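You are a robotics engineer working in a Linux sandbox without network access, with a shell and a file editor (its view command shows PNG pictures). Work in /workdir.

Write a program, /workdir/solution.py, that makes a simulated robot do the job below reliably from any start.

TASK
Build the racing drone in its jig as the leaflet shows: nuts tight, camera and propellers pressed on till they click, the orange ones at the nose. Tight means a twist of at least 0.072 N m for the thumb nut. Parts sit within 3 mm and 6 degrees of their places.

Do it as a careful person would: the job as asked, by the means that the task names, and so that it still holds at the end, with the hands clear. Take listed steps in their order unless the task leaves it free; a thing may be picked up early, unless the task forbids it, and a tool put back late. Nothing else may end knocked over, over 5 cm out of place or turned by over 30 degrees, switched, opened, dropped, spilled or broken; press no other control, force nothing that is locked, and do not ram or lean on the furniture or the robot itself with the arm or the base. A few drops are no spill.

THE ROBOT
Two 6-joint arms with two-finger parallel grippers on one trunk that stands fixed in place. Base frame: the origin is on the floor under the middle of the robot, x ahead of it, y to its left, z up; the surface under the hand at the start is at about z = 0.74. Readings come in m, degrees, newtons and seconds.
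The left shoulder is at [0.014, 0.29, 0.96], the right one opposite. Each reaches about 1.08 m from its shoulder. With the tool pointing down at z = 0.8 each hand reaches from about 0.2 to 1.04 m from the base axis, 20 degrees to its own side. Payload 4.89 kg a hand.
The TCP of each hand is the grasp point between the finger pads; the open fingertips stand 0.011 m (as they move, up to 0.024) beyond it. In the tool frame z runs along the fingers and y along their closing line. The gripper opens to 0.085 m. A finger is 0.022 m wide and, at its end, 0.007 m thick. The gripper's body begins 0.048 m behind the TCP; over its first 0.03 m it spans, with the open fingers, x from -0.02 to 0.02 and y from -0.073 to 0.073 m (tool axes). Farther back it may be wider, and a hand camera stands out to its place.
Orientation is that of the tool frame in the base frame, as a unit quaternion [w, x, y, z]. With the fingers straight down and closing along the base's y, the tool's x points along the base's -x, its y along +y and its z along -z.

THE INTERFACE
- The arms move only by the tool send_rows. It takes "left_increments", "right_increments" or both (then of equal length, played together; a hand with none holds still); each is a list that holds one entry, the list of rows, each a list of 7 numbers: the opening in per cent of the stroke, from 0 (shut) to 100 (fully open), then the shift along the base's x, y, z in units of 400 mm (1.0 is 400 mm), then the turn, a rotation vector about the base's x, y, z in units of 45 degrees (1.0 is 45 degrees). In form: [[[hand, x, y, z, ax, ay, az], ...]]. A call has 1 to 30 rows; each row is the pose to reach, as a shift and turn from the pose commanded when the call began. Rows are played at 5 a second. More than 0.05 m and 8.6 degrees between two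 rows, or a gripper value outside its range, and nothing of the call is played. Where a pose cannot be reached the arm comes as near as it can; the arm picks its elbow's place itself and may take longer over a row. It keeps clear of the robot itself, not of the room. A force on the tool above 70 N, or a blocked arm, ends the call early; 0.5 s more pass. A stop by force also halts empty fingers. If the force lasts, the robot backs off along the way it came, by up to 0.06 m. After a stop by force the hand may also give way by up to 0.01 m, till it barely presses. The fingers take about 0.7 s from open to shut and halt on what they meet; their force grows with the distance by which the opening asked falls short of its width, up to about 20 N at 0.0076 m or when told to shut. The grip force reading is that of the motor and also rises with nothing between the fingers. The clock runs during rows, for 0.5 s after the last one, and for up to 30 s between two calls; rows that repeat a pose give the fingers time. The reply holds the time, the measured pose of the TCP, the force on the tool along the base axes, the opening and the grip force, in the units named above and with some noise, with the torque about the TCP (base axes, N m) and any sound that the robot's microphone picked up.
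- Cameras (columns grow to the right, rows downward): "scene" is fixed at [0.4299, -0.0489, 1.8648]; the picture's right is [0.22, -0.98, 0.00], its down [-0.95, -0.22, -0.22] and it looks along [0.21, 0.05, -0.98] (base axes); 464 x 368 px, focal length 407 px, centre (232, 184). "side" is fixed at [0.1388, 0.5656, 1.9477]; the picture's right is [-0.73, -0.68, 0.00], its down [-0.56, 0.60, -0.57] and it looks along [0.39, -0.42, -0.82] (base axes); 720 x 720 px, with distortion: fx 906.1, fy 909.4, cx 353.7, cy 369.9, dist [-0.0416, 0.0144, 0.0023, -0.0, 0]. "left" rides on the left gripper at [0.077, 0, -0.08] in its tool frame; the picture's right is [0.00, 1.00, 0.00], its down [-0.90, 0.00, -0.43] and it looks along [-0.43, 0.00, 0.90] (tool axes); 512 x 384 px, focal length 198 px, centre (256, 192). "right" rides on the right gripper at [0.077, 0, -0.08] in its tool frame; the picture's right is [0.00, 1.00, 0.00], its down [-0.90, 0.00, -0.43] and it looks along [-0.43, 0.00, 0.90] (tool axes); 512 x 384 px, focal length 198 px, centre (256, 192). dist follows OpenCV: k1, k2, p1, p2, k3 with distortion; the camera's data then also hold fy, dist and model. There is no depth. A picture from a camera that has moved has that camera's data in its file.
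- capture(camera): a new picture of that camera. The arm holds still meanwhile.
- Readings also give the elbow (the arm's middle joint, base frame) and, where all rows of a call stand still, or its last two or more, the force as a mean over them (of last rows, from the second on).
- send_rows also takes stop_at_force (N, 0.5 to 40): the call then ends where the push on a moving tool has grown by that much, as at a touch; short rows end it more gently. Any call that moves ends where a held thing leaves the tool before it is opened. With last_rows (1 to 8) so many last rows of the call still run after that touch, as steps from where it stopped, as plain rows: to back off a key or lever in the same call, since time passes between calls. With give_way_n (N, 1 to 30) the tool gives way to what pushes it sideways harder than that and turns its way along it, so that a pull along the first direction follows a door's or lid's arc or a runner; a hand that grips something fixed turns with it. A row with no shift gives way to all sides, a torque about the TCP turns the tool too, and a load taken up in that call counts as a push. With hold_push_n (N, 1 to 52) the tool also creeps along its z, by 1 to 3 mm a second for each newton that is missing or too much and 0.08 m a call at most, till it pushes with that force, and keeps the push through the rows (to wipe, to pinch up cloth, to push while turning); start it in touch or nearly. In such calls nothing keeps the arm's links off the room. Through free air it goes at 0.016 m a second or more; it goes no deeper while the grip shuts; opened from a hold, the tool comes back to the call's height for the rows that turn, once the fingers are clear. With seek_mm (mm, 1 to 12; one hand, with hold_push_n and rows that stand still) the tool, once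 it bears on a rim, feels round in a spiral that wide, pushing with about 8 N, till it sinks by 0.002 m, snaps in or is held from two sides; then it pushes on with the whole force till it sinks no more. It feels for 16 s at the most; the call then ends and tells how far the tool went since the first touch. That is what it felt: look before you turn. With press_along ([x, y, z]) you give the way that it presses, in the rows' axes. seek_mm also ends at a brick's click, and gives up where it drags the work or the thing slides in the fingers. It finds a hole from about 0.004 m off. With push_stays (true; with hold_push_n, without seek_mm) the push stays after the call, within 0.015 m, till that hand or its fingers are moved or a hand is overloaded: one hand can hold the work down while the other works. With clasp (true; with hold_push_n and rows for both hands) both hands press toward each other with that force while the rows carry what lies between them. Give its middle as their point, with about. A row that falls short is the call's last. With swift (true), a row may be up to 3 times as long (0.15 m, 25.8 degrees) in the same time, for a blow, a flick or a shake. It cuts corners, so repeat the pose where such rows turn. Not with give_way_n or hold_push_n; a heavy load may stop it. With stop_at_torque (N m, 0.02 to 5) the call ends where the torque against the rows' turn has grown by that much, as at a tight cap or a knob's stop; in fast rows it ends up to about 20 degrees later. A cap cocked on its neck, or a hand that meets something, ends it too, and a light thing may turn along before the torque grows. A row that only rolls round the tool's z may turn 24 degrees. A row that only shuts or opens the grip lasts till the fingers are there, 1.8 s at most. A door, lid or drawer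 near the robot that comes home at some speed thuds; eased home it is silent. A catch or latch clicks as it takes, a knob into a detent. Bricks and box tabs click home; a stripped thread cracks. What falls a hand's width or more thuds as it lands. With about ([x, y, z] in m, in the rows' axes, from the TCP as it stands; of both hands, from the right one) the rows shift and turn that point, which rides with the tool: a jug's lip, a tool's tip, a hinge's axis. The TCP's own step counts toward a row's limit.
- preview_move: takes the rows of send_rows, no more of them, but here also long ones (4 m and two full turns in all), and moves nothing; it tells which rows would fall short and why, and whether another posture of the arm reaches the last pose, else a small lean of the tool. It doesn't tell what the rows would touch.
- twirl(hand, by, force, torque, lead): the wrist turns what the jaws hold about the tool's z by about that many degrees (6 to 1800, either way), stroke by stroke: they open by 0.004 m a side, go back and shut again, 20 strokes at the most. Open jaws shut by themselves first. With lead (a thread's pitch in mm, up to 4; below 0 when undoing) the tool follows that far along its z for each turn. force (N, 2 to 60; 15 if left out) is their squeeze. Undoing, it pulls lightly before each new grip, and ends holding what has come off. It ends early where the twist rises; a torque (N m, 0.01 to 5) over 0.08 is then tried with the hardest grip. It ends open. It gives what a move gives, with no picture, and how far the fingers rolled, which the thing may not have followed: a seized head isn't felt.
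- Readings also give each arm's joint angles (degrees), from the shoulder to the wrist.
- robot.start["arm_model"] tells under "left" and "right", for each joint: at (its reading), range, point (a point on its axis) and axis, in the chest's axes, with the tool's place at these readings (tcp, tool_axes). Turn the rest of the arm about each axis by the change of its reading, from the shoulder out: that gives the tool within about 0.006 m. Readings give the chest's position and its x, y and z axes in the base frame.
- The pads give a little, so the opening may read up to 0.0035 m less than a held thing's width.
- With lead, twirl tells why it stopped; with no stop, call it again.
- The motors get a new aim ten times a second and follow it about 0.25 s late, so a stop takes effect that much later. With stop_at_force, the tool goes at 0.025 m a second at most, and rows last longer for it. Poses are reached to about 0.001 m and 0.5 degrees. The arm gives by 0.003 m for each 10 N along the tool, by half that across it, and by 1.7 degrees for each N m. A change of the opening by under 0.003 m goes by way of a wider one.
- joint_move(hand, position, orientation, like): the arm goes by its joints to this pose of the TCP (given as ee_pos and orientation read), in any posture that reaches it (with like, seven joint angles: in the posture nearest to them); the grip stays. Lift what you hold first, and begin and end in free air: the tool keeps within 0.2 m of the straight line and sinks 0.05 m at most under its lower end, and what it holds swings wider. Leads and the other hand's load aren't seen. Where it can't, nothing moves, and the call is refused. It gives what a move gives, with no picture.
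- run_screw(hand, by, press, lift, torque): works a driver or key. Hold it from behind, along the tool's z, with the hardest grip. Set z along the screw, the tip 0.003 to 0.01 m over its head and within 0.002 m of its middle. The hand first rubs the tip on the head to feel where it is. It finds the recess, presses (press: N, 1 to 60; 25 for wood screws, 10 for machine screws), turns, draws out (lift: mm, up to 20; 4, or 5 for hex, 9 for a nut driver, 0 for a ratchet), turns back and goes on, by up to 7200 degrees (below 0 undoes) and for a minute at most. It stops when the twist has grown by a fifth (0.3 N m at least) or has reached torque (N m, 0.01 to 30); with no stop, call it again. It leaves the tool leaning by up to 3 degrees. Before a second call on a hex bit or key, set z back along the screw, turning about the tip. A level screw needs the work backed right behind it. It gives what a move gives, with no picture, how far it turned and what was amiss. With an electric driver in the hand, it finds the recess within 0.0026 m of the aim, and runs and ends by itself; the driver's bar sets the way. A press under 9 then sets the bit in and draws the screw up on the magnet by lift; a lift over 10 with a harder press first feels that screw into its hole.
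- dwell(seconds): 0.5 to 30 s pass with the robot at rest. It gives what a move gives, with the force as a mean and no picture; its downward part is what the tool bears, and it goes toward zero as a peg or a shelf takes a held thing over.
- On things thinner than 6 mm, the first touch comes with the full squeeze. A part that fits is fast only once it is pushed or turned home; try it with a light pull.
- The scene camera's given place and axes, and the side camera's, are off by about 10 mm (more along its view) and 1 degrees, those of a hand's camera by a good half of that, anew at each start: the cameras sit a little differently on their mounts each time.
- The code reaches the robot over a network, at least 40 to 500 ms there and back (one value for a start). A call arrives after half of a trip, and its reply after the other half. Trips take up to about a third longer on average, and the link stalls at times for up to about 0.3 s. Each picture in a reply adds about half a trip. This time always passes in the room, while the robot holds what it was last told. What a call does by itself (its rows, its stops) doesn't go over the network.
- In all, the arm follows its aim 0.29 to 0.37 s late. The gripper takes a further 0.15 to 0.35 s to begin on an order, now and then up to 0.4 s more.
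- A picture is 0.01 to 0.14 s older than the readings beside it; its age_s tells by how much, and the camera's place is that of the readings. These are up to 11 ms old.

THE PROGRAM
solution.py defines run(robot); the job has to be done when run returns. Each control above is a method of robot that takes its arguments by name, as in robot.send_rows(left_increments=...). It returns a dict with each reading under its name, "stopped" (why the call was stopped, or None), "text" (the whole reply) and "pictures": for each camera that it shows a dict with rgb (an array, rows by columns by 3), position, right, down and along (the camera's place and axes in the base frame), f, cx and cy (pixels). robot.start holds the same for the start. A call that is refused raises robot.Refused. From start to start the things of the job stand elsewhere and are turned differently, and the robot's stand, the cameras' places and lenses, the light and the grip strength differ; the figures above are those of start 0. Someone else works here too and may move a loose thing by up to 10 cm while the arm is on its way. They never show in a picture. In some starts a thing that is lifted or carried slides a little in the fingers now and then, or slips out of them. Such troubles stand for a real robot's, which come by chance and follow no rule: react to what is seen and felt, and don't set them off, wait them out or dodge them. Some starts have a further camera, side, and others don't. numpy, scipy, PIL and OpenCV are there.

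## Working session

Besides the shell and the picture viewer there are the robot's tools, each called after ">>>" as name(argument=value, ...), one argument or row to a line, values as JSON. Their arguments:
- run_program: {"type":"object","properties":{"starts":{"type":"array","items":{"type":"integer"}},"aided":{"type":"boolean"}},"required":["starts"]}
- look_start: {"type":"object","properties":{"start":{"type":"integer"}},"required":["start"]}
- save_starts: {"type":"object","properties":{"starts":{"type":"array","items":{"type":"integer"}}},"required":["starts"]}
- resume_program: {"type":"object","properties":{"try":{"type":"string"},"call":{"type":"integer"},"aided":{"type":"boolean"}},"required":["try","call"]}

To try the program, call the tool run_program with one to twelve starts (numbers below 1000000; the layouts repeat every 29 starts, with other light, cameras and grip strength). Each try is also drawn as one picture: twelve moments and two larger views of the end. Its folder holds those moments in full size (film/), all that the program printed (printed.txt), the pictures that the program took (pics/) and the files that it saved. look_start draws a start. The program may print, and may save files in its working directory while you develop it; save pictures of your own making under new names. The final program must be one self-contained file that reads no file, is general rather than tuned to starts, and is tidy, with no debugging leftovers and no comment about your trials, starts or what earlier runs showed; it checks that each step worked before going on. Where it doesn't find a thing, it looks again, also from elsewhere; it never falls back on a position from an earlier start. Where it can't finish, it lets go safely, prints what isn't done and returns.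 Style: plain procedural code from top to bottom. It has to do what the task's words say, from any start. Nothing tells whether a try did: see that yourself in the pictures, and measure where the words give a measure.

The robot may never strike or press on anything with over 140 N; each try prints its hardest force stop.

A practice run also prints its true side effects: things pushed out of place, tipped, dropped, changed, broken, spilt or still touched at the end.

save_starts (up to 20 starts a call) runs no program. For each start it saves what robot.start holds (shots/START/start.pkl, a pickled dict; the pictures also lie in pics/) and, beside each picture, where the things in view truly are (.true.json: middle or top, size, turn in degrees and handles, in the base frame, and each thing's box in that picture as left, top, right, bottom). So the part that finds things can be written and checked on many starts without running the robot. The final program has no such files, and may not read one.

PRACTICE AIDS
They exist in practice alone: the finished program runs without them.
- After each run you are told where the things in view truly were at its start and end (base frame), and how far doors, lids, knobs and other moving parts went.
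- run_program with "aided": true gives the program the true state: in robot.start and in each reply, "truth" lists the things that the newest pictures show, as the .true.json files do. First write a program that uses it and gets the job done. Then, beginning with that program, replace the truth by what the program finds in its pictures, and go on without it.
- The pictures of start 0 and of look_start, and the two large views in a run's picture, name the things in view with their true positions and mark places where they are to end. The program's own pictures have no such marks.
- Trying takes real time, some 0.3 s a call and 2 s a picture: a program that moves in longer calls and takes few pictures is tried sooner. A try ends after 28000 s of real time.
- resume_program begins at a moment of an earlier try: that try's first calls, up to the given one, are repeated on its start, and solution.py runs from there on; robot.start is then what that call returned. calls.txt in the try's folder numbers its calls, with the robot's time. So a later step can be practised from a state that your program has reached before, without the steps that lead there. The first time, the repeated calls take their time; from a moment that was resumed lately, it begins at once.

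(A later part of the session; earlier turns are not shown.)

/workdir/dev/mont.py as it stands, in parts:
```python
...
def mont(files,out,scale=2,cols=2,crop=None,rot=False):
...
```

```bash
cd /workdir; cut -c1-210 runs/005_start0/printed.txt | sed 's/gap.*[0-9] None//' | head -56
```

```text
move l [0.5  0.45 1.05] err [ 0.6 -1.   0.1] [0. 0. 0.] F [-1.3, 0.2, 0.1] [0.04, -0.02, -0.02]  t 3.2 []
move r [ 0.74 -0.01  0.95] err [ 0.4  0.3 -0.1] [0. 0. 0.] F [0.3, -0.1, -0.7] [-0.03, 0.0, 0.02]  t 6.4 []
move r [ 0.777  -0.008   0.9348] err [ 0.6 -0.4  0.2] [0. 0. 0.] F [0.1, 0.0, 1.2] [0.02, 0.0, 0.0]  t 8.2 []
move r [ 0.795  -0.008   0.8466] err [ 0.3 -0.2  0.9] [0. 0. 0.] F [-0.6, -0.9, -0.2] [0.02, -0.02, -0.03]  t 10.4 []
move r [ 0.7485 -0.0115  0.8817] err [-0.  -0.1  0.6] [-0.2 -0.   0.1] F [-0.4, -0.1, 0.2] [0.0, 0.0, 0.03]  t 13.4 []
move r [0.752 0.029 0.876] err [ 0.1 -0.8  0.4] [ 0.2 -0.  -0.2] F [-0.1, 0.4, -0.3] [-0.02, -0.01, -0.02]  t 16.5 []
move r [ 0.7613 -0.0158  0.9174] err [ 0.4  0.1 -0.1] [ 0.1 -0.1 -0.1] F [0.4, -0.8, -0.2] [0.01, -0.01, -0.03]  t 19.5 []
move r [0.7785 0.0647 0.8761] err [ -3.8 -13.7   6.9] [ 6.1  1.3 11.1] F [-0.2, 0.5, -1.0] [0.04, -0.02, -0.02]  t 22.3 []
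move r [ 0.726 -0.008  0.879] err [ -4.  -13.6   6.3] [-6.3 -5.2  9.8] F [-0.1, 0.1, 0.2] [0.01, -0.01, -0.01]  t 26.2 []
move r [ 0.7926 -0.0486  0.8378] err [ -3.8 -14.1   6.8] [-2.7 -4.7 11.6] F [-0.1, -0.6, 0.2] [0.02, 0.04, 0.01]  t 29.4 []
move r [0.752  0.0075 0.8808] err [ -4.2 -14.4   6.2] [-5.1  5.3 10.1] F [0.7, 0.6, 0.8] [-0.01, -0.04, 0.0]  t 32.6 []
move r [ 0.7287 -0.0313  0.8956] err [ -4.1 -13.9   6.4] [-3.3  4.4 11.7] F [-0.2, 0.1, -1.1] [0.0, 0.0, 0.01]  t 35.6 []
move r [ 0.7251 -0.0127  0.8528] err [ -3.5 -16.3   9.1] [ 2.2  5.  13.8] F [-0.9, -0.6, -0.4] [0.01, -0.02, -0.02]  t 37.7 []
move r [ 0.752  -0.0762  0.9024] err [ -3.4 -15.3   9.3] [-4.7 -3.1 13.9] F [0.3, 0.6, -0.5] [0.03, 0.0, -0.02]  t 41.5 []
move r [ 0.8264 -0.008   0.8563] err [ -8.6 -19.6  12. ] [ 4.2 -5.1  8.4] F [-0.5, -0.2, -0.1] [0.01, 0.02, 0.0]  t 45.0 []
move r [ 0.7  -0.2   0.95] err [ -8.2 -19.6  11.9] [ 0.8 -5.   9.3] F [0.6, 0.4, 0.7] [0.01, 0.03, 0.05]  t 48.2 []
move r [ 0.683  -0.269   0.8125] err [ -9.1 -19.9  12.4] [ 0.8 -5.   9.3] F [0.4, 0.2, 0.6] [-0.02, 0.0, 0.01]  t 50.4 []
move r [ 0.6379 -0.25    0.8425] err [ -8.5 -20.4  12. ] [ 3.7 -4.8  8.6] F [0.2, 0.8, -0.3] [-0.05, 0.0, -0.03]  t 54.0 []
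move r [ 0.6239 -0.269   0.8515] err [ -8.6 -19.9  12.2] [-5.3 -5.4  7.5] F [0.1, 0.2, 0.8] [0.02, 0.01, -0.02]  t 57.4 []
move r [ 0.6379 -0.288   0.8425] err [ -8.7 -20.7  11.9] [-6.1  1.1  8.6] F [0.0, -0.1, 0.7] [0.01, -0.02, 0.01]  t 60.8 []
move r [ 0.651  -0.194   0.7975] err [ -8.8 -19.9  12. ] [ 0.9 -5.   9.2] F [1.1, 0.6, -0.3] [0.01, 0.0, 0.03]  t 64.5 []
move r [ 0.6059 -0.175   0.8275] err [ -8.6 -19.8  12.2] [ 3.7 -4.9  8.7] F [-0.6, -0.5, 0.0] [0.03, 0.0, 0.01]  t 68.1 []
move r [ 0.5919 -0.194   0.8365] err [ -9.2 -19.8  12.4] [-5.2 -5.   7.6] F [-0.1, -0.9, -0.5] [0.01, 0.02, -0.04]  t 71.5 []
move r [ 0.6059 -0.213   0.8275] err [ -8.2 -20.2  12.3] [-6.   1.2  8.8] F [0.0, 0.4, 0.1] [-0.01, -0.02, 0.01]  t 75.0 []
move r [ 0.84   -0.232   0.7975] err [ -8.1 -20.2  11.6] [ 1.  -5.3  9.1] F [-0.4, 0.3, -0.2] [-0.01, 0.02, 0.05]  t 78.6 []
move r [ 0.7949 -0.213   0.8275] err [ -9.1 -20.2  11.9] [ 4.  -4.5  8.6] F [-1.3, 0.3, 0.8] [-0.01, 0.0, 0.0]  t 82.3 []
move r [ 0.7809 -0.232   0.8365] err [ -8.5 -20.   12.5] [-5.2 -5.3  7.6] F [0.2, 0.1, -0.5] [-0.03, -0.02, 0.01]  t 85.7 []
move r [ 0.7949 -0.251   0.8275] err [ -8.7 -19.9  11.7] [-6.   1.2  8.6] F [-0.2, -0.1, 0.7] [0.03, -0.03, -0.02]  t 89.2 []
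move r [ 0.907  -0.385   0.7925] err [ -8. -20.  12.] [ 1.  -5.3  9.2] F [0.2, 0.6, -0.1] [0.02, 0.02, -0.01]  t 92.8 []
move r [ 0.8725 -0.3749  0.8225] err [ -9.  -20.4  12. ] [-0.1 -5.7  8.7] F [0.2, -0.1, 0.1] [0.05, 0.02, 0.02]  t 95.4 []
move r [ 0.8479 -0.385   0.8315] err [ -8.9 -19.7  12. ] [-5.2 -5.4  7.5] F [0.1, 0.3, -1.2] [0.0, 0.01, -0.02]  t 98.0 []
move r [ 0.8619 -0.404   0.8225] err [ -8.8 -19.5  12.4] [-6.1  1.3  9. ] F [0.6, 1.2, 0.9] [-0.01, -0.03, 0.01]  t 101.5 []
move r [ 0.694  -0.458   0.7925] err [ -8.4 -20.2  11.8] [ 1.  -5.2  9.2] F [-0.7, 0.2, 0.0] [0.02, 0.0, -0.01]  t 105.1 []
move r [ 0.6595 -0.4479  0.8225] err [ -0.8 -20.9   5.3] [-1.8 -0.4  2.8] F [0.0, 0.2, -0.5] [0.0, 0.0, 0.03] gap 0.0853 0.0 stopped in row 6 (right hand): the arm was blocked; the commanded pose is now the mea
move r [ 0.6349 -0.458   0.8315] err [-0.5 -0.6  1.1] [ 0.1 -0.2 -0.3] F [-1.0, 0.0, 0.1] [-0.04, 0.01, 0.0]  t 109.7 ['the right forearm leant on something, up to 9 N', 'stops so far: 1']
move r [ 0.6489 -0.477   0.8225] err [0.1 0.1 0.8] [-0.3 -0.2 -0.2] F [-1.2, -0.2, 0.2] [0.02, 0.02, -0.02]  t 113.2 ['stops so far: 1']
move r [ 0.55 -0.35  1.  ] err [ 0.3 -1.7  0.8] [ 0.  -0.1 -0.2] F [-0.7, -0.4, -0.5] [0.03, 0.0, -0.03]  t 116.8 ['stops so far: 1']
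move l [0.7  0.05 0.95] err [ 0.  -0.1 -0.1] [0. 0. 0.] F [0.4, 0.4, 0.2] [-0.01, -0.04, -0.02]  t 120.6 ['stops so far: 1']
move l [ 0.777  -0.008   0.9348] err [ 0.5 -0.2  0.1] [0. 0. 0.] F [-0.1, -0.3, 0.4] [0.01, 0.02, 0.02]  t 122.6 ['stops so far: 1']
move l [ 0.795  -0.008   0.8466] err [ 0.2  0.1 -0.5] [0. 0. 0.] F [0.3, 0.3, 0.1] [0.02, 0.0, 0.04]  t 124.8 ['stops so far: 1']
move l [ 0.7485 -0.0115  0.8817] err [ 0.6 -0.3  0.1] [-0.2 -0.1 -0.4] F [0.8, 0.8, 0.8] [-0.01, -0.04, -0.02]  t 127.8 ['stops so far: 1']
move l [0.752 0.029 0.876] err [-0.2 -1.3  0.3] [ 0.2 -0.   0.1] F [0.6, -0.5, -0.6] [-0.02, 0.04, -0.01]  t 130.9 ['stops so far: 1']
move l [ 0.7634 -0.0122  0.9174] err [-0.8  4.2 -3.2] [-1.4 -0.7 -6.4] F [0.0, 0.6, 0.5] [-0.01, -0.02, 0.0]  t 133.7 ['stops so far: 1']
move l [0.7785 0.0647 0.8761] err [-0.1  4.3 -3.7] [-2.2 -2.6 -6. ] F [-0.3, 0.6, -0.5] [-0.01, -0.01, 0.0]  t 137.7 ['stops so far: 1']
move l [ 0.726 -0.008  0.879] err [-0.6  4.3 -3.4] [ 2.6  1.1 -6.1] F [0.6, -0.1, 0.8] [0.0, -0.04, 0.01]  t 141.6 ['stops so far: 1']
move l [ 0.7926 -0.0486  0.8378] err [-0.1  4.4 -3.9] [-0.4  2.2 -6.4] F [0.3, -0.4, 0.5] [0.01, -0.02, 0.0]  t 144.8 ['stops so far: 1']
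move l [0.752  0.0075 0.8808] err [-0.3  4.  -3.3] [ 1.  -2.2 -6.6] F [0.6, -0.1, -0.2] [-0.01, -0.02, 0.0]  t 148.1 ['stops so far: 1']
move l [ 0.7287 -0.0313  0.8956] err [ 0.1  5.1 -4.1] [ 1.3 -0.2 -6.7] F [0.6, 0.6, 0.3] [0.01, 0.0, -0.04]  t 151.1 ['stops so far: 1']
move l [ 0.8264 -0.008   0.8563] err [-42.2  -4.4  12.4] [-12.   -2.3 -61. ] F [0.3, -0.9, 1.2] [0.03, 0.0, -0.02]  t 154.3 ['stops so far: 1']
move l [0.541 0.053 0.907] err [-43.2  -3.4  12.2] [ 10.   -2.4 -61.4] F [-1.3, 0.3, -0.3] [0.0, 0.03, 0.01]  t 157.8 ['stops so far: 1']
move l [0.589  0.053  0.8191] err [-41.5  -3.7  11.3] [  9.9  -2.3 -61.4] F [0.1, -0.9, -0.2] [0.02, 0.0, 0.01]  t 159.8 ['stops so far: 1']
move l [0.5438 0.0608 0.8456] err [-41.5  -4.4  12. ] [ 14.   31.8 -51.8] F [0.4, 0.0, -0.9] [0.03, 0.02, 0.02]  t 163.4 ['stops so far: 1']
move l [0.5183 0.053  0.851 ] err [-42.5  -3.8  12.4] [ 47.   -2.4 -40.8] F [-1.3, 0.5, -0.3] [0.02, 0.0, 0.0]  t 166.8 ['stops so far: 1']
move l [0.5438 0.0452 0.8456] err [-42.3  -4.4  12.4] [  9.5 -33.8 -51.3] F [0.3, 0.5, -0.3] [-0.01, 0.01, -0.03]  t 170.2 ['stops so far: 1']
move l [0.5346 0.0476 0.8456] err [-40.8  -6.6  11.5] [-25.2 -23.2 -39.7] F [-0.2, 0.3, -0.4] [0.03, 0.0, -0.02]  t 172.9 ['stops so far: 1']
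move l [0.595 0.331 0.895] err [-41.1  -6.5  12.6] [ 14.2   1.7 -50.6] F [0.3, 0.2, 0.0] [0.03, -0.02, 0.03]  t 178.2 ['stops so far: 1']
```

```bash
cd /workdir; cat > dev/logs.py <<'E'
import pickle,numpy as np
def snaps(run,name='log.pkl'):
    L=pickle.load(open(f'/workdir/runs/{run}/{name}','rb'))
    out=[]
    for t,r in L:
        if t.startswith('snap'):
            _,c,tag=t.split(':',2); p=dict(r['pictures'][c]); p['hand']=c; p['tag']=tag; p['at']=r['at']; p['truth']=r.get('truth'); out.append(p)
    return out
E
python3 -c "
import sys; sys.path.insert(0,'dev')
from logs import *; from mont import mont
P=snaps('005_start0')
for i,p in enumerate(P): print(i,p['tag'],end='; ')
mont([p['rgb'][:,:,::-1].copy() for p in P if p['tag'] in('standoff','prop','nut','top')],'tmp/a.png',1.9,4,(130,20,390,260))
mont([p['rgb'][:,:,::-1].copy() for p in P if p['tag'] in('arm','esc','fc','cam')],'tmp/b.png',0.78,5)
"
```

```text
0 jig; 1 jig; 2 jig; 3 jig; 4 jig; 5 jig; 6 jig; 7 jig; 8 jig; 9 jig; 10 jig; 11 jig; 12 jig; 13 standoff; 14 standoff; 15 standoff; 16 standoff; 17 prop; 18 prop; 19 prop; 20 prop; 21 prop2; 22 prop2; 23 prop2; 24 prop2; 25 nut; 26 nut; 27 nut; 28 nut; 29 top; 30 top; 31 top; 32 top; 33 jig; 34 jig; 35 jig; 36 jig; 37 jig; 38 jig; 39 jig; 40 jig; 41 jig; 42 jig; 43 jig; 44 arm; 45 arm; 46 arm; 47 arm; 48 arm; 49 esc; 50 esc; 51 esc; 52 esc; 53 esc; 54 fc; 55 fc; 56 fc; 57 fc; 58 fc; 59 cam; 60 cam; 61 cam; 62 cam; 
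```

View /workdir/tmp/a.png

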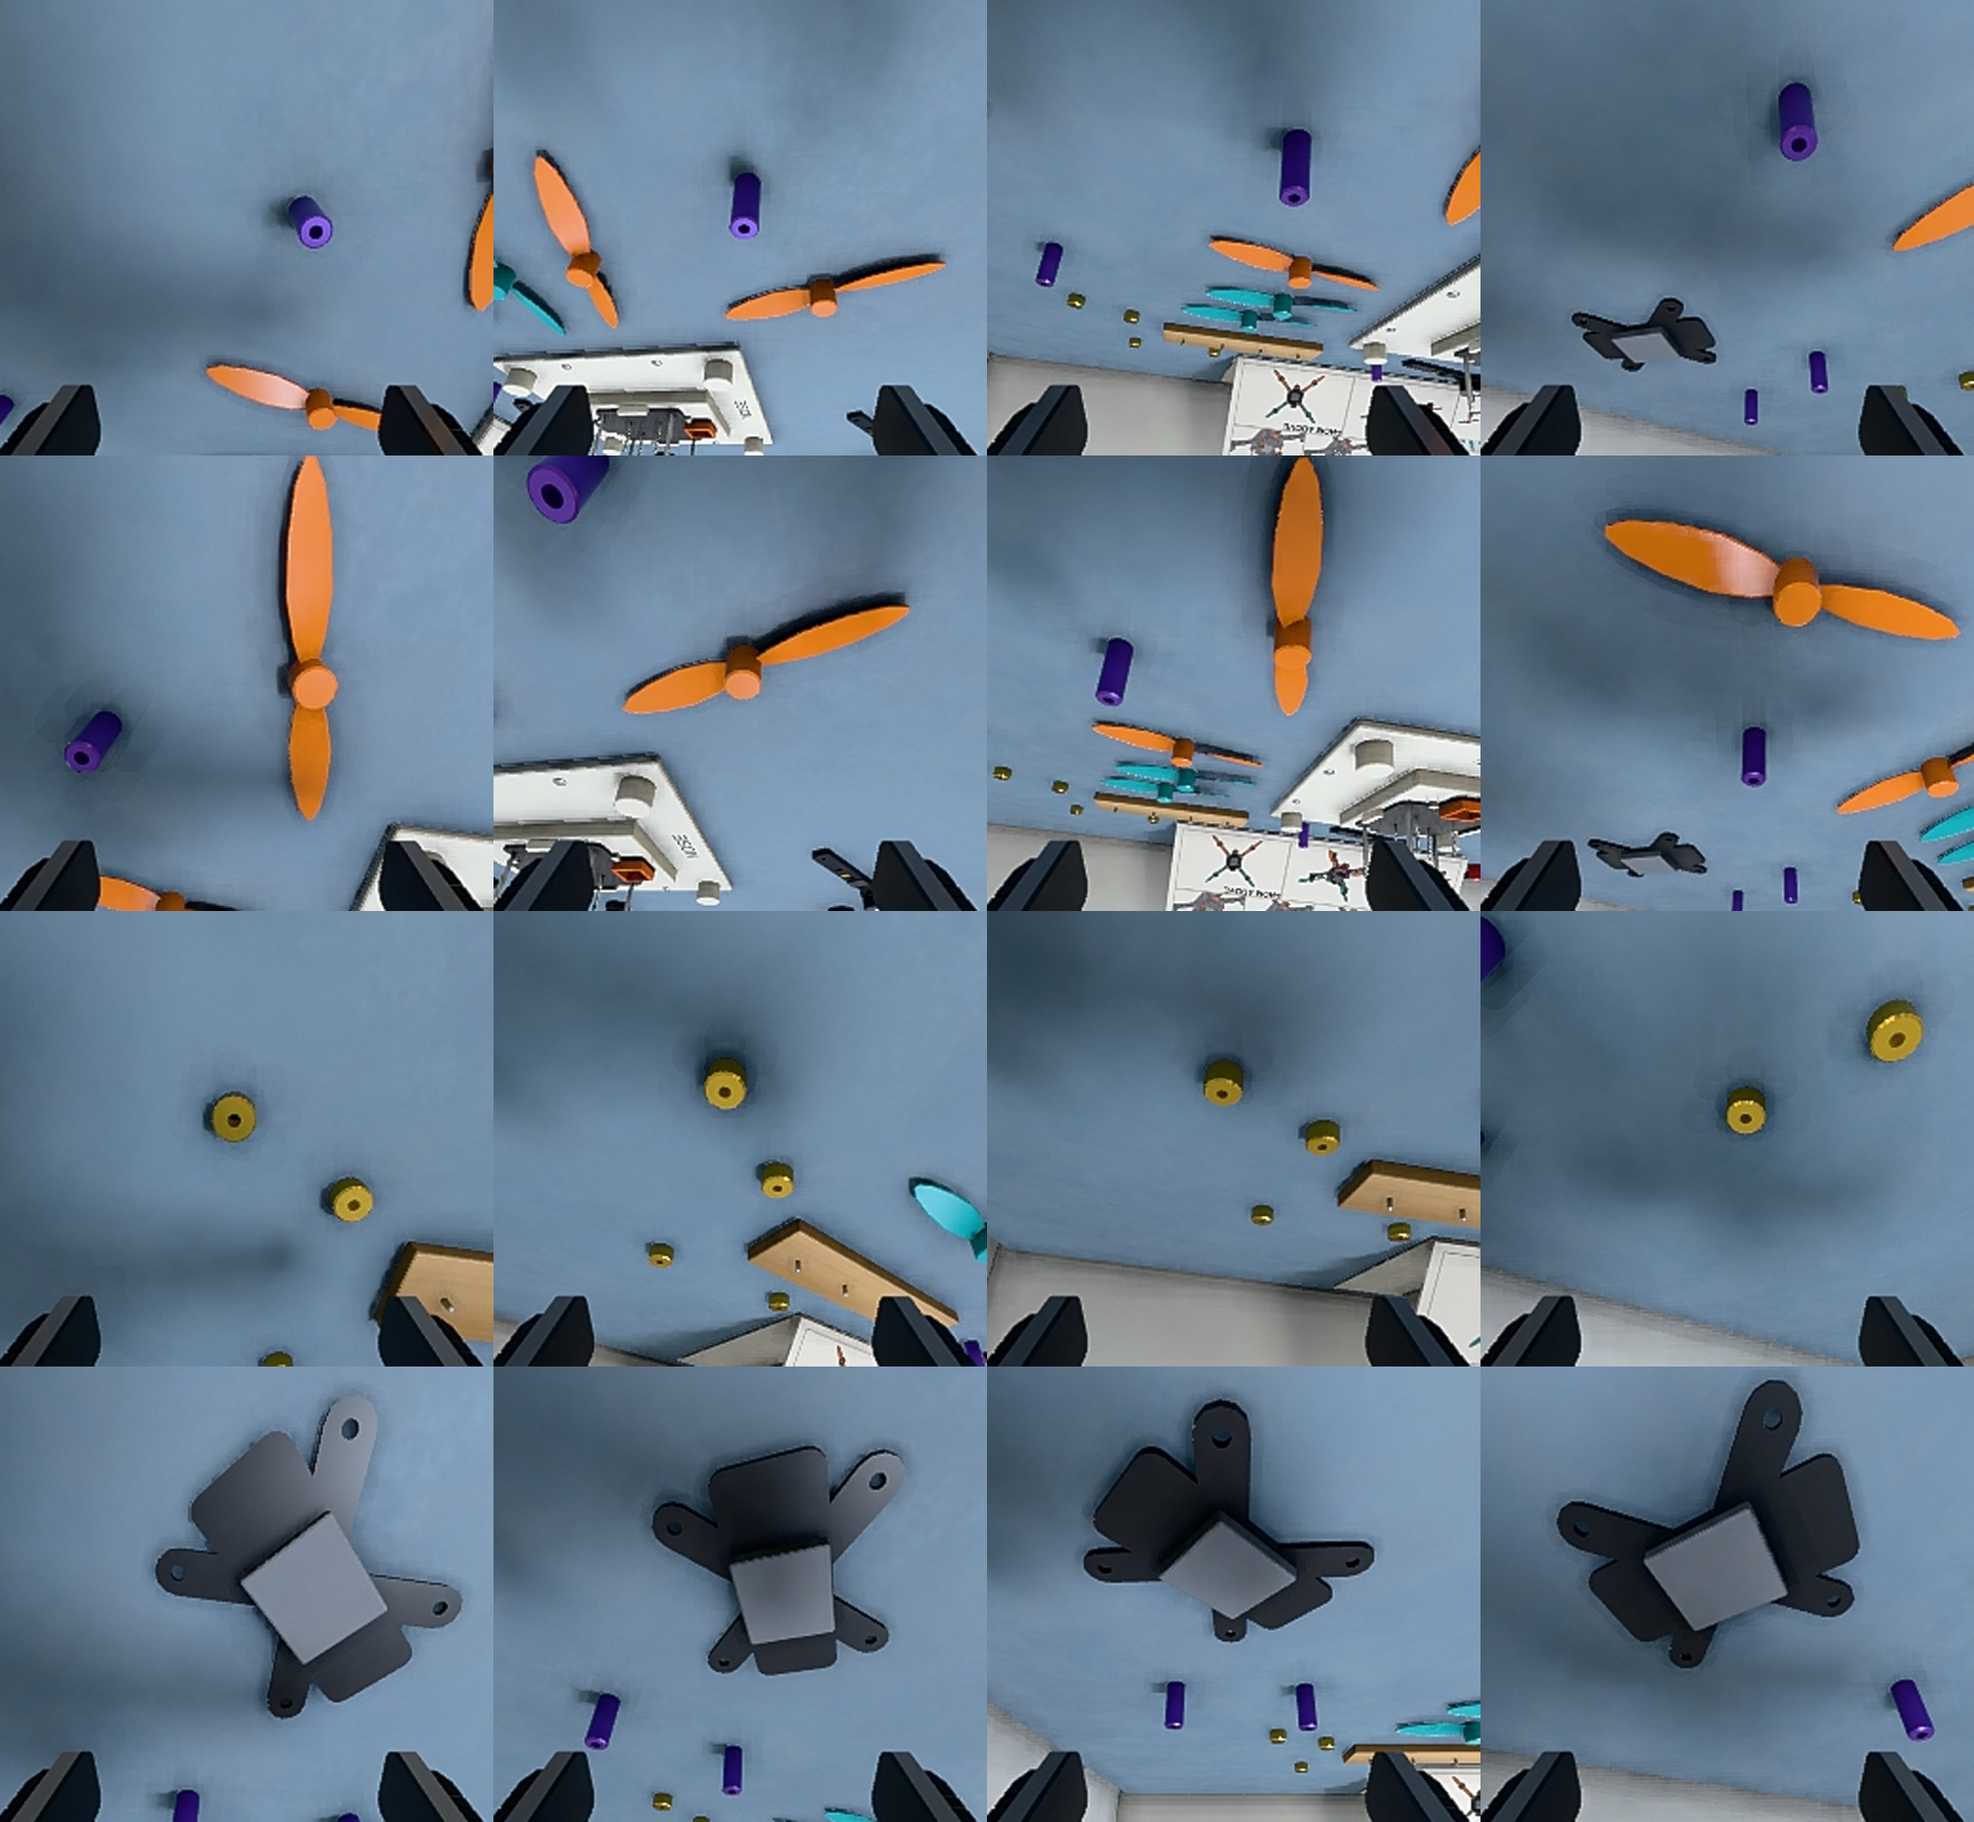

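View /workdir/tmp/b.png

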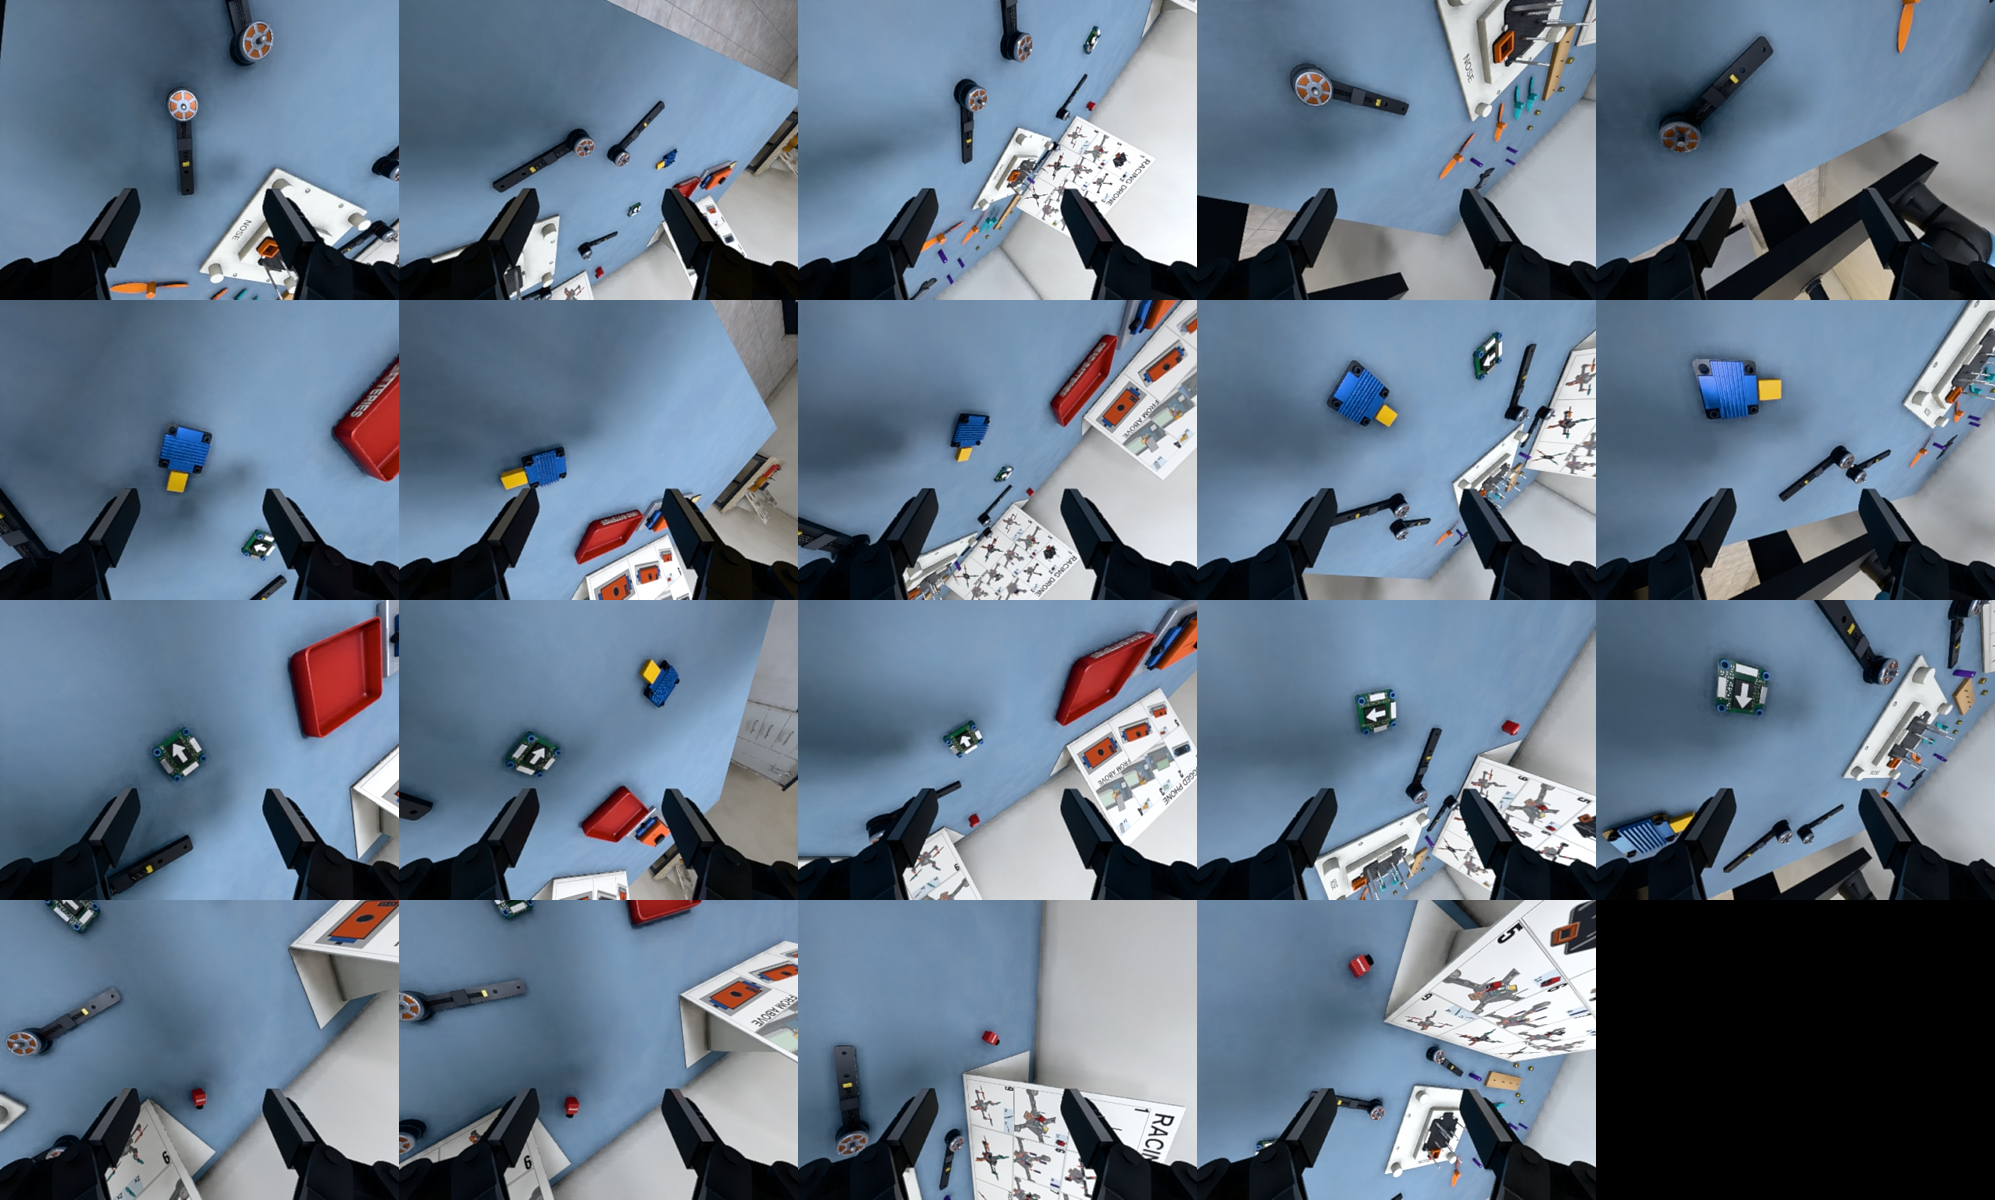

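```bash
cd /workdir; cat > dev/geo.py <<'E'
import numpy as np, cv2
from scipy.spatial.transform import Rotation as Rot
from scipy.optimize import least_squares
from scipy.ndimage import map_coordinates
def rz(a): return Rot.from_euler('z',a,degrees=True).as_matrix()
def rvm(v): return Rot.from_rotvec(v).as_matrix()
def toolpose(p):
    r=p['at'];h=p['hand'];q=r[h+'_orientation']
    return np.array(r[h+'_ee_pos']),Rot.from_quat([q[1],q[2],q[3],q[0]]).as_matrix()
def nomcam(p):
    R=np.array([p['right'],p['down'],p['along']]).T
    u,s,vt=np.linalg.svd(R)
    return np.array(p['position']),u@vt
def cam(p,c):
    C,R=nomcam(p)
    return C+R@c[:3],R@rvm(c[3:6]),p['f']*(1+(c[6] if len(c)>6 else 0)),np.array([p['cx'],p['cy']])+(c[7:9] if len(c)>7 else -0.5)
def proj(K,X):
    C,R,f,pp=K
    Y=(np.asarray(X)-C)@R
    return Y[...,:2]/Y[...,2:]*f+pp
def back(K,uv,z):
    C,R,f,pp=K
    uv=np.asarray(uv,float)
    d=np.concatenate([(uv-pp)/f,np.ones(uv.shape[:-1]+(1,))],-1)@R.T
    return C+d*((z-C[2])/d[...,2:])
def ortho(p,K,ctr,z,half,res,yaw=0):
    n=int(2*half/res)
    g=(np.arange(n)-(n-1)/2)*res
    X=np.zeros((n,n,3));X[...,0]=g[None,:];X[...,1]=-g[:,None]
    X=X@rz(yaw).T+np.array([ctr[0],ctr[1],z])
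    uv=proj(K,X).astype(np.float32)
    return cv2.remap(p['rgb'],uv[...,0],uv[...,1],cv2.INTER_CUBIC)
def grid(im,half,res,step=0.01):
    im=im.copy();n=im.shape[0]
    for k in range(-int(half/step),int(half/step)+1):
        c=int(round((n-1)/2+k*step/res)); col=(255,255,0) if k else (255,0,0)
        im[::4,min(c,n-1)]=col; im[min(c,n-1),::4]=col
    return im
E
python3 -c "
import sys; sys.path.insert(0,'dev')
from logs import *; from geo import *; from mont import mont
P=snaps('005_start0')
for i in (0,1,2,3,4,33,35,36):
    p=P[i]; t,R=toolpose(p); C,Rc=nomcam(p); print(np.round(R.T@(C-t)*1000,2), np.round(Rot.from_matrix(R.T@Rc).as_rotvec(degrees=True),2),p['age_s'])
ims=[grid(ortho(P[i],cam(P[i],np.zeros(6)),(0.752,-0.008),0.748,0.13,0.0004),0.13,0.0004,0.02)[:,:,::-1] for i in (0,3,33,36)]
mont(ims,'tmp/a.png',1,2)
"
```

```text
[ 76.4   0.8 -80.2] [-20.03 -19.89  88.45] 0.024
[ 76.4   0.8 -80.3] [-20.02 -19.88  88.44] 0.036
[ 7.583e+01 -5.000e-02 -8.038e+01] [-20.08 -19.92  88.55] 0.039
[ 75.97  -0.42 -80.62] [-20.12 -20.07  88.48] 0.048
[ 76.52  -0.83 -80.73] [-19.99 -20.09  88.35] 0.038
[ 76.4  -0.8 -80. ] [-20.01 -19.91  88.45] 0.038
[ 77.1   -0.74 -79.8 ] [-20.06 -19.82  88.48] 0.04
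[ 77.28  -0.59 -79.72] [-20.03 -19.97  88.44] 0.036
```

View /workdir/tmp/a.png

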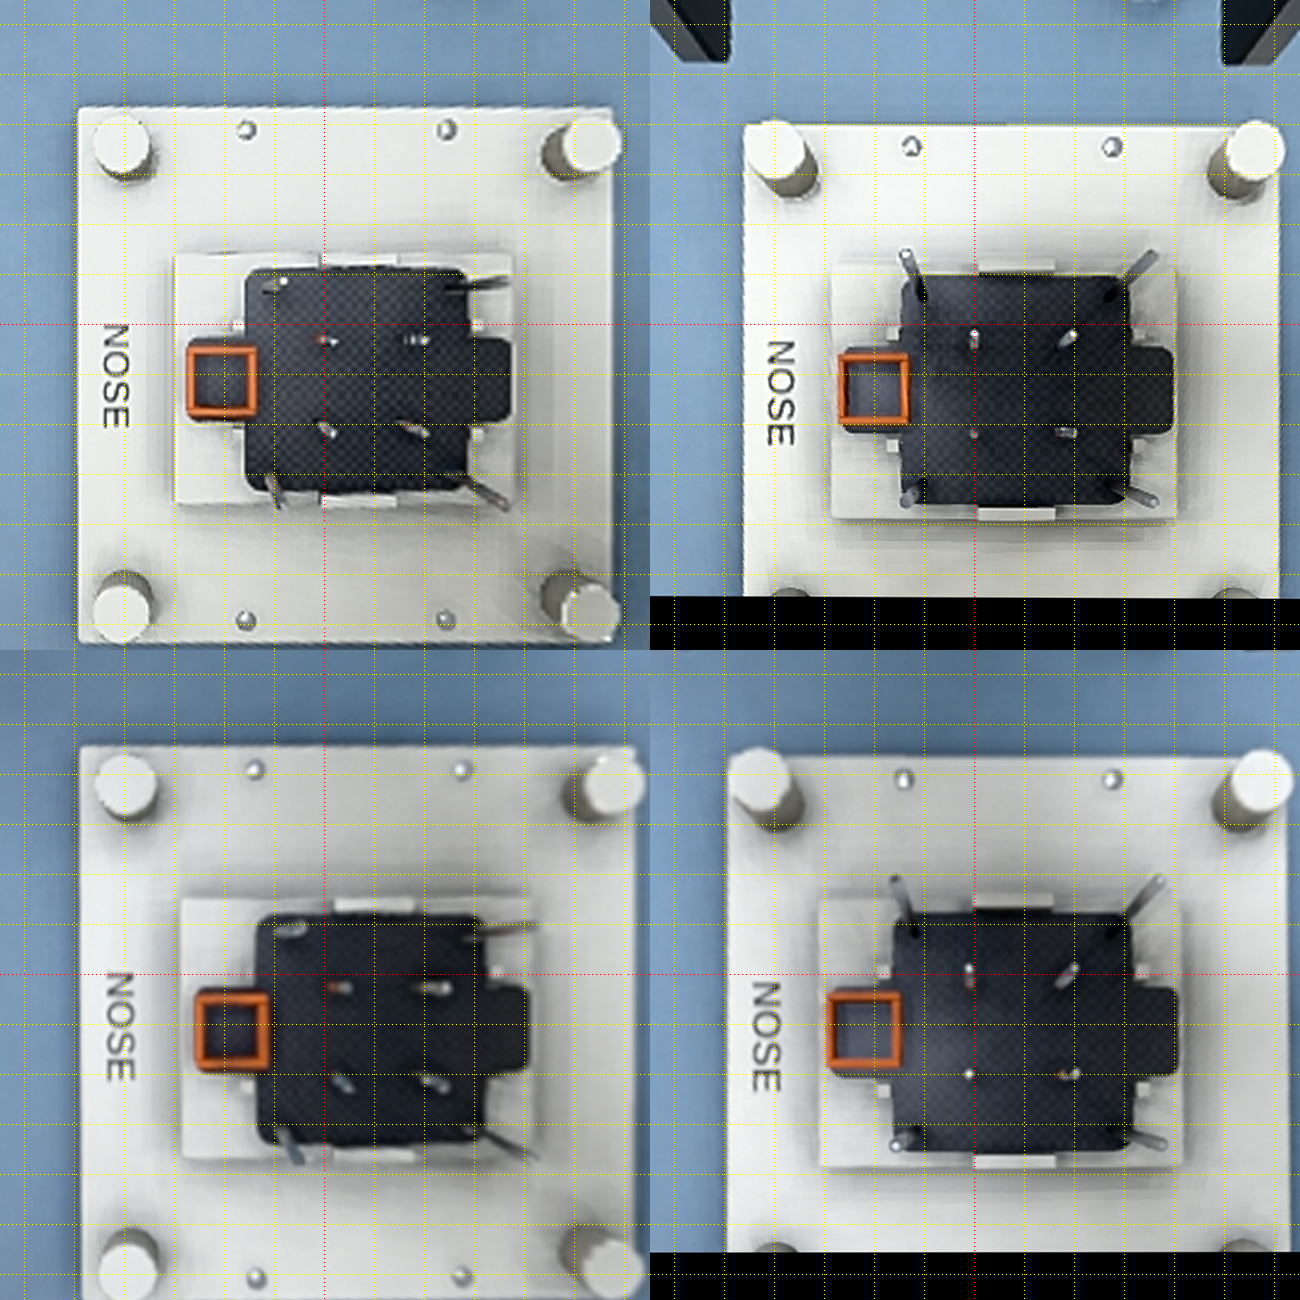

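```bash
cd /workdir; python3 -c "
import sys; sys.path.insert(0,'dev')
from logs import *; from geo import *; from mont import mont
np.set_printoptions(suppress=True,linewidth=150)
P=snaps('005_start0')
for i in list(range(0,13))+[13,21,25,29]+list(range(33,44))+[44,49,54,59]:
    p=P[i]; t,R=toolpose(p); C,Rc=nomcam(p); print(i,np.round(t,3),np.round((C-t-R@[0.077,0,-0.08])*1000,1),p['at'][p['hand']+'_joint angles'])
import pickle
for s in range(8):
    d=pickle.load(open(f'shots/{s}/start.pkl','rb'))
    for h in ('left','right'):
        p=dict(d['pictures'][h],at=d,hand=h); t,R=toolpose(p); C,Rc=nomcam(p); print(s,h,np.round((C-t-R@[0.077,0,-0.08])*1000,1), np.round((np.array(d['arm_model'][h]['tcp'])+d['chest position']-t)*1000,1))
"
```

```text
0 [ 0.778 -0.008  0.935] [0.6 0.8 0.2] [20.5, 50.5, 0.0, 47.3, 97.8, 90.0, 20.5]
1 [ 0.795 -0.008  0.848] [0.6 0.8 0.3] [20.1, 56.5, 0.0, 49.0, 105.6, 90.0, 20.1]
2 [ 0.748 -0.012  0.882] [0.7 0.7 0.8] [18.4, 40.8, 0.0, 80.3, 139.0, 81.3, -25.3]
3 [0.752 0.028 0.876] [0.4 1.  0.6] [23.5, 52.1, 0.0, 53.2, 105.3, 89.8, -66.2]
4 [ 0.762 -0.016  0.917] [0.3 0.8 0.8] [16.6, 52.0, 0.0, 46.3, 90.0, 77.4, -124.2]
5 [0.775 0.051 0.883] [0.3 0.7 0.8] [27.2, 76.2, 0.0, 2.9, 68.2, 100.0, -53.4]
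6 [ 0.722 -0.022  0.885] [0.3 0.8 0.6] [25.6, 38.9, 0.0, 93.0, 164.3, 104.5, 9.7]
7 [ 0.789 -0.063  0.845] [0.4 0.6 0.4] [15.4, 52.6, 0.0, 56.5, 106.6, 85.9, 48.5]
8 [ 0.748 -0.007  0.887] [0.3 0.6 0.6] [29.0, 61.7, 0.0, 33.9, 79.9, 116.0, 111.2]
9 [ 0.725 -0.045  0.902] [0.7 0.6 0.3] [20.0, 44.6, 0.0, 61.9, 101.4, 92.1, 143.4]
10 [ 0.722 -0.029  0.862] [0.1 0.6 0.7] [19.7, 52.7, 0.0, 51.6, 89.9, 87.5, 175.3]
11 [ 0.749 -0.092  0.912] [0.5 0.6 0.4] [12.2, 39.2, 0.0, 72.2, 113.5, 80.1, 88.1]
12 [ 0.818 -0.028  0.868] [0.3 0.8 0.7] [16.7, 77.7, 0.0, 1.3, 64.9, 84.3, 7.0]
13 [ 0.674 -0.289  0.825] [0.3 0.5 0.3] [-0.8, 29.5, 0.0, 104.5, 139.0, 88.7, -10.0]
21 [ 0.832 -0.252  0.809] [0.8 0.9 0.6] [2.1, 48.6, 0.0, 72.0, 125.8, 88.8, -6.8]
25 [ 0.899 -0.405  0.804] [0.4 0.7 0.2] [-8.8, 55.5, 0.0, 59.2, 119.6, 87.8, -17.9]
29 [ 0.686 -0.478  0.804] [0.4 0.9 0.4] [-18.8, 31.6, 0.0, 104.8, 140.8, 87.0, -27.9]
33 [ 0.778 -0.008  0.935] [ 0.6 -0.8 -0. ] [21.6, 52.1, 0.0, 44.4, 96.5, 90.0, 21.6]
34 [ 0.795 -0.008  0.846] [ 0.3 -0.5  0. ] [21.1, 57.9, 0.0, 46.5, 104.4, 90.0, 21.1]
35 [ 0.749 -0.012  0.882] [ 0.5 -0.5 -0.2] [28.2, 49.0, 0.0, 61.9, 117.2, 108.9, 71.8]
36 [0.752 0.028 0.876] [ 0.6 -0.3 -0.3] [19.9, 47.6, 0.0, 61.5, 109.1, 90.1, 109.9]
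37 [ 0.763 -0.008  0.914] [ 0.4 -0.5 -0.5] [22.0, 63.8, 0.0, 22.5, 72.5, 90.1, 175.4]
38 [0.778 0.069 0.872] [ 0.4 -0.5 -0.3] [10.0, 47.9, 0.0, 63.3, 108.2, 69.0, 72.8]
39 [ 0.725 -0.004  0.876] [ 0.3 -0.7 -0.1] [26.3, 40.8, 0.0, 86.7, 154.1, 101.7, 16.7]
40 [ 0.792 -0.044  0.834] [ 0.2 -0.5 -0.2] [24.4, 78.1, 0.0, 5.8, 73.1, 93.3, -26.9]
41 [0.752 0.012 0.878] [ 0.6 -0.6 -0.1] [13.9, 44.5, 0.0, 71.7, 121.6, 66.6, -82.0]
42 [ 0.729 -0.026  0.892] [ 0.1 -0.8 -0.1] [24.5, 48.4, 0.0, 57.5, 105.7, 91.3, -117.2]
43 [ 0.784 -0.012  0.869] [ 0.6 -0.5 -0.3] [22.1, 76.8, 0.0, 2.8, 64.7, 91.3, -40.5]
44 [0.548 0.049 0.83 ] [ 0.6 -0.3 -0.1] [28.3, 29.1, 0.0, 103.7, 135.5, 99.3, -33.4]
49 [0.606 0.325 0.8  ] [ 0.7 -0.5 -0.3] [1.7, 27.0, 0.0, 115.3, 146.5, 103.2, -49.7]
54 [0.77  0.278 0.8  ] [ 0.5 -0.5 -0.1] [8.8, 50.4, 0.0, 69.9, 109.7, 115.1, -10.1]
59 [0.941 0.252 0.901] [ 0.4 -0.7  0. ] [8.4, 77.7, 0.0, 1.4, 78.1, 113.4, -28.4]
0 left [ 0.6 -0.6 -0.1] [ 0.  -0.2  0. ]
0 right [0.7 0.7 0.6] [ 0.2 -0.1  0. ]
1 left [ 0.5  0.9 -0.2] [ 0.  -0.3 -0.1]
1 right [-1.   0.   1.1] [-0.1 -0.4  0.2]
2 left [-0.7 -0.3  0.2] [-0.1 -0.3  0.3]
2 right [ 1.  -0.8  0.6] [-0.1 -0.5 -0. ]
3 left [-0.2  0.7 -0.3] [-0.1 -0.1  0. ]
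3 right [-0.7 -0.6  0.6] [0.  0.  0.1]
4 left [-0.4  0.  -0.1] [0.1 0.2 0.1]
4 right [ 0.3 -0.6  0.4] [-0.   0.1  0.1]
5 left [0.2 1.2 0. ] [0.  0.  0.1]
5 right [-0.9 -0.5  0.8] [ 0.2 -0.1  0. ]
6 left [ 0.9  1.1 -0.1] [0.  0.  0.2]
6 right [-1.   0.7  0.6] [-0.3 -0.3  0.1]
7 left [ 0.8  0.6 -0.2] [-0.3 -0.2 -0. ]
7 right [-0.5  1.   0.7] [ 0.   0.  -0.2]
```

```bash
cd /workdir; python3 -c "
import sys; sys.path.insert(0,'dev')
from logs import *; from geo import *; from mont import mont
P=snaps('005_start0')
A=[toolpose(p)[1].T@nomcam(p)[1] for p in P]; print(np.mean(A,0))
mont([P[i]['rgb'][:,:,::-1].copy() for i in (1,6,7,39)],'tmp/a.png',3.3,2,(110,40,410,270))
"
```

```text
[[-9.89558844e-04 -9.02935955e-01 -4.29771027e-01]
 [ 9.99997764e-01 -1.11099939e-03  3.16328938e-05]
 [-5.06059515e-04 -4.29770141e-01  9.02936065e-01]]
```

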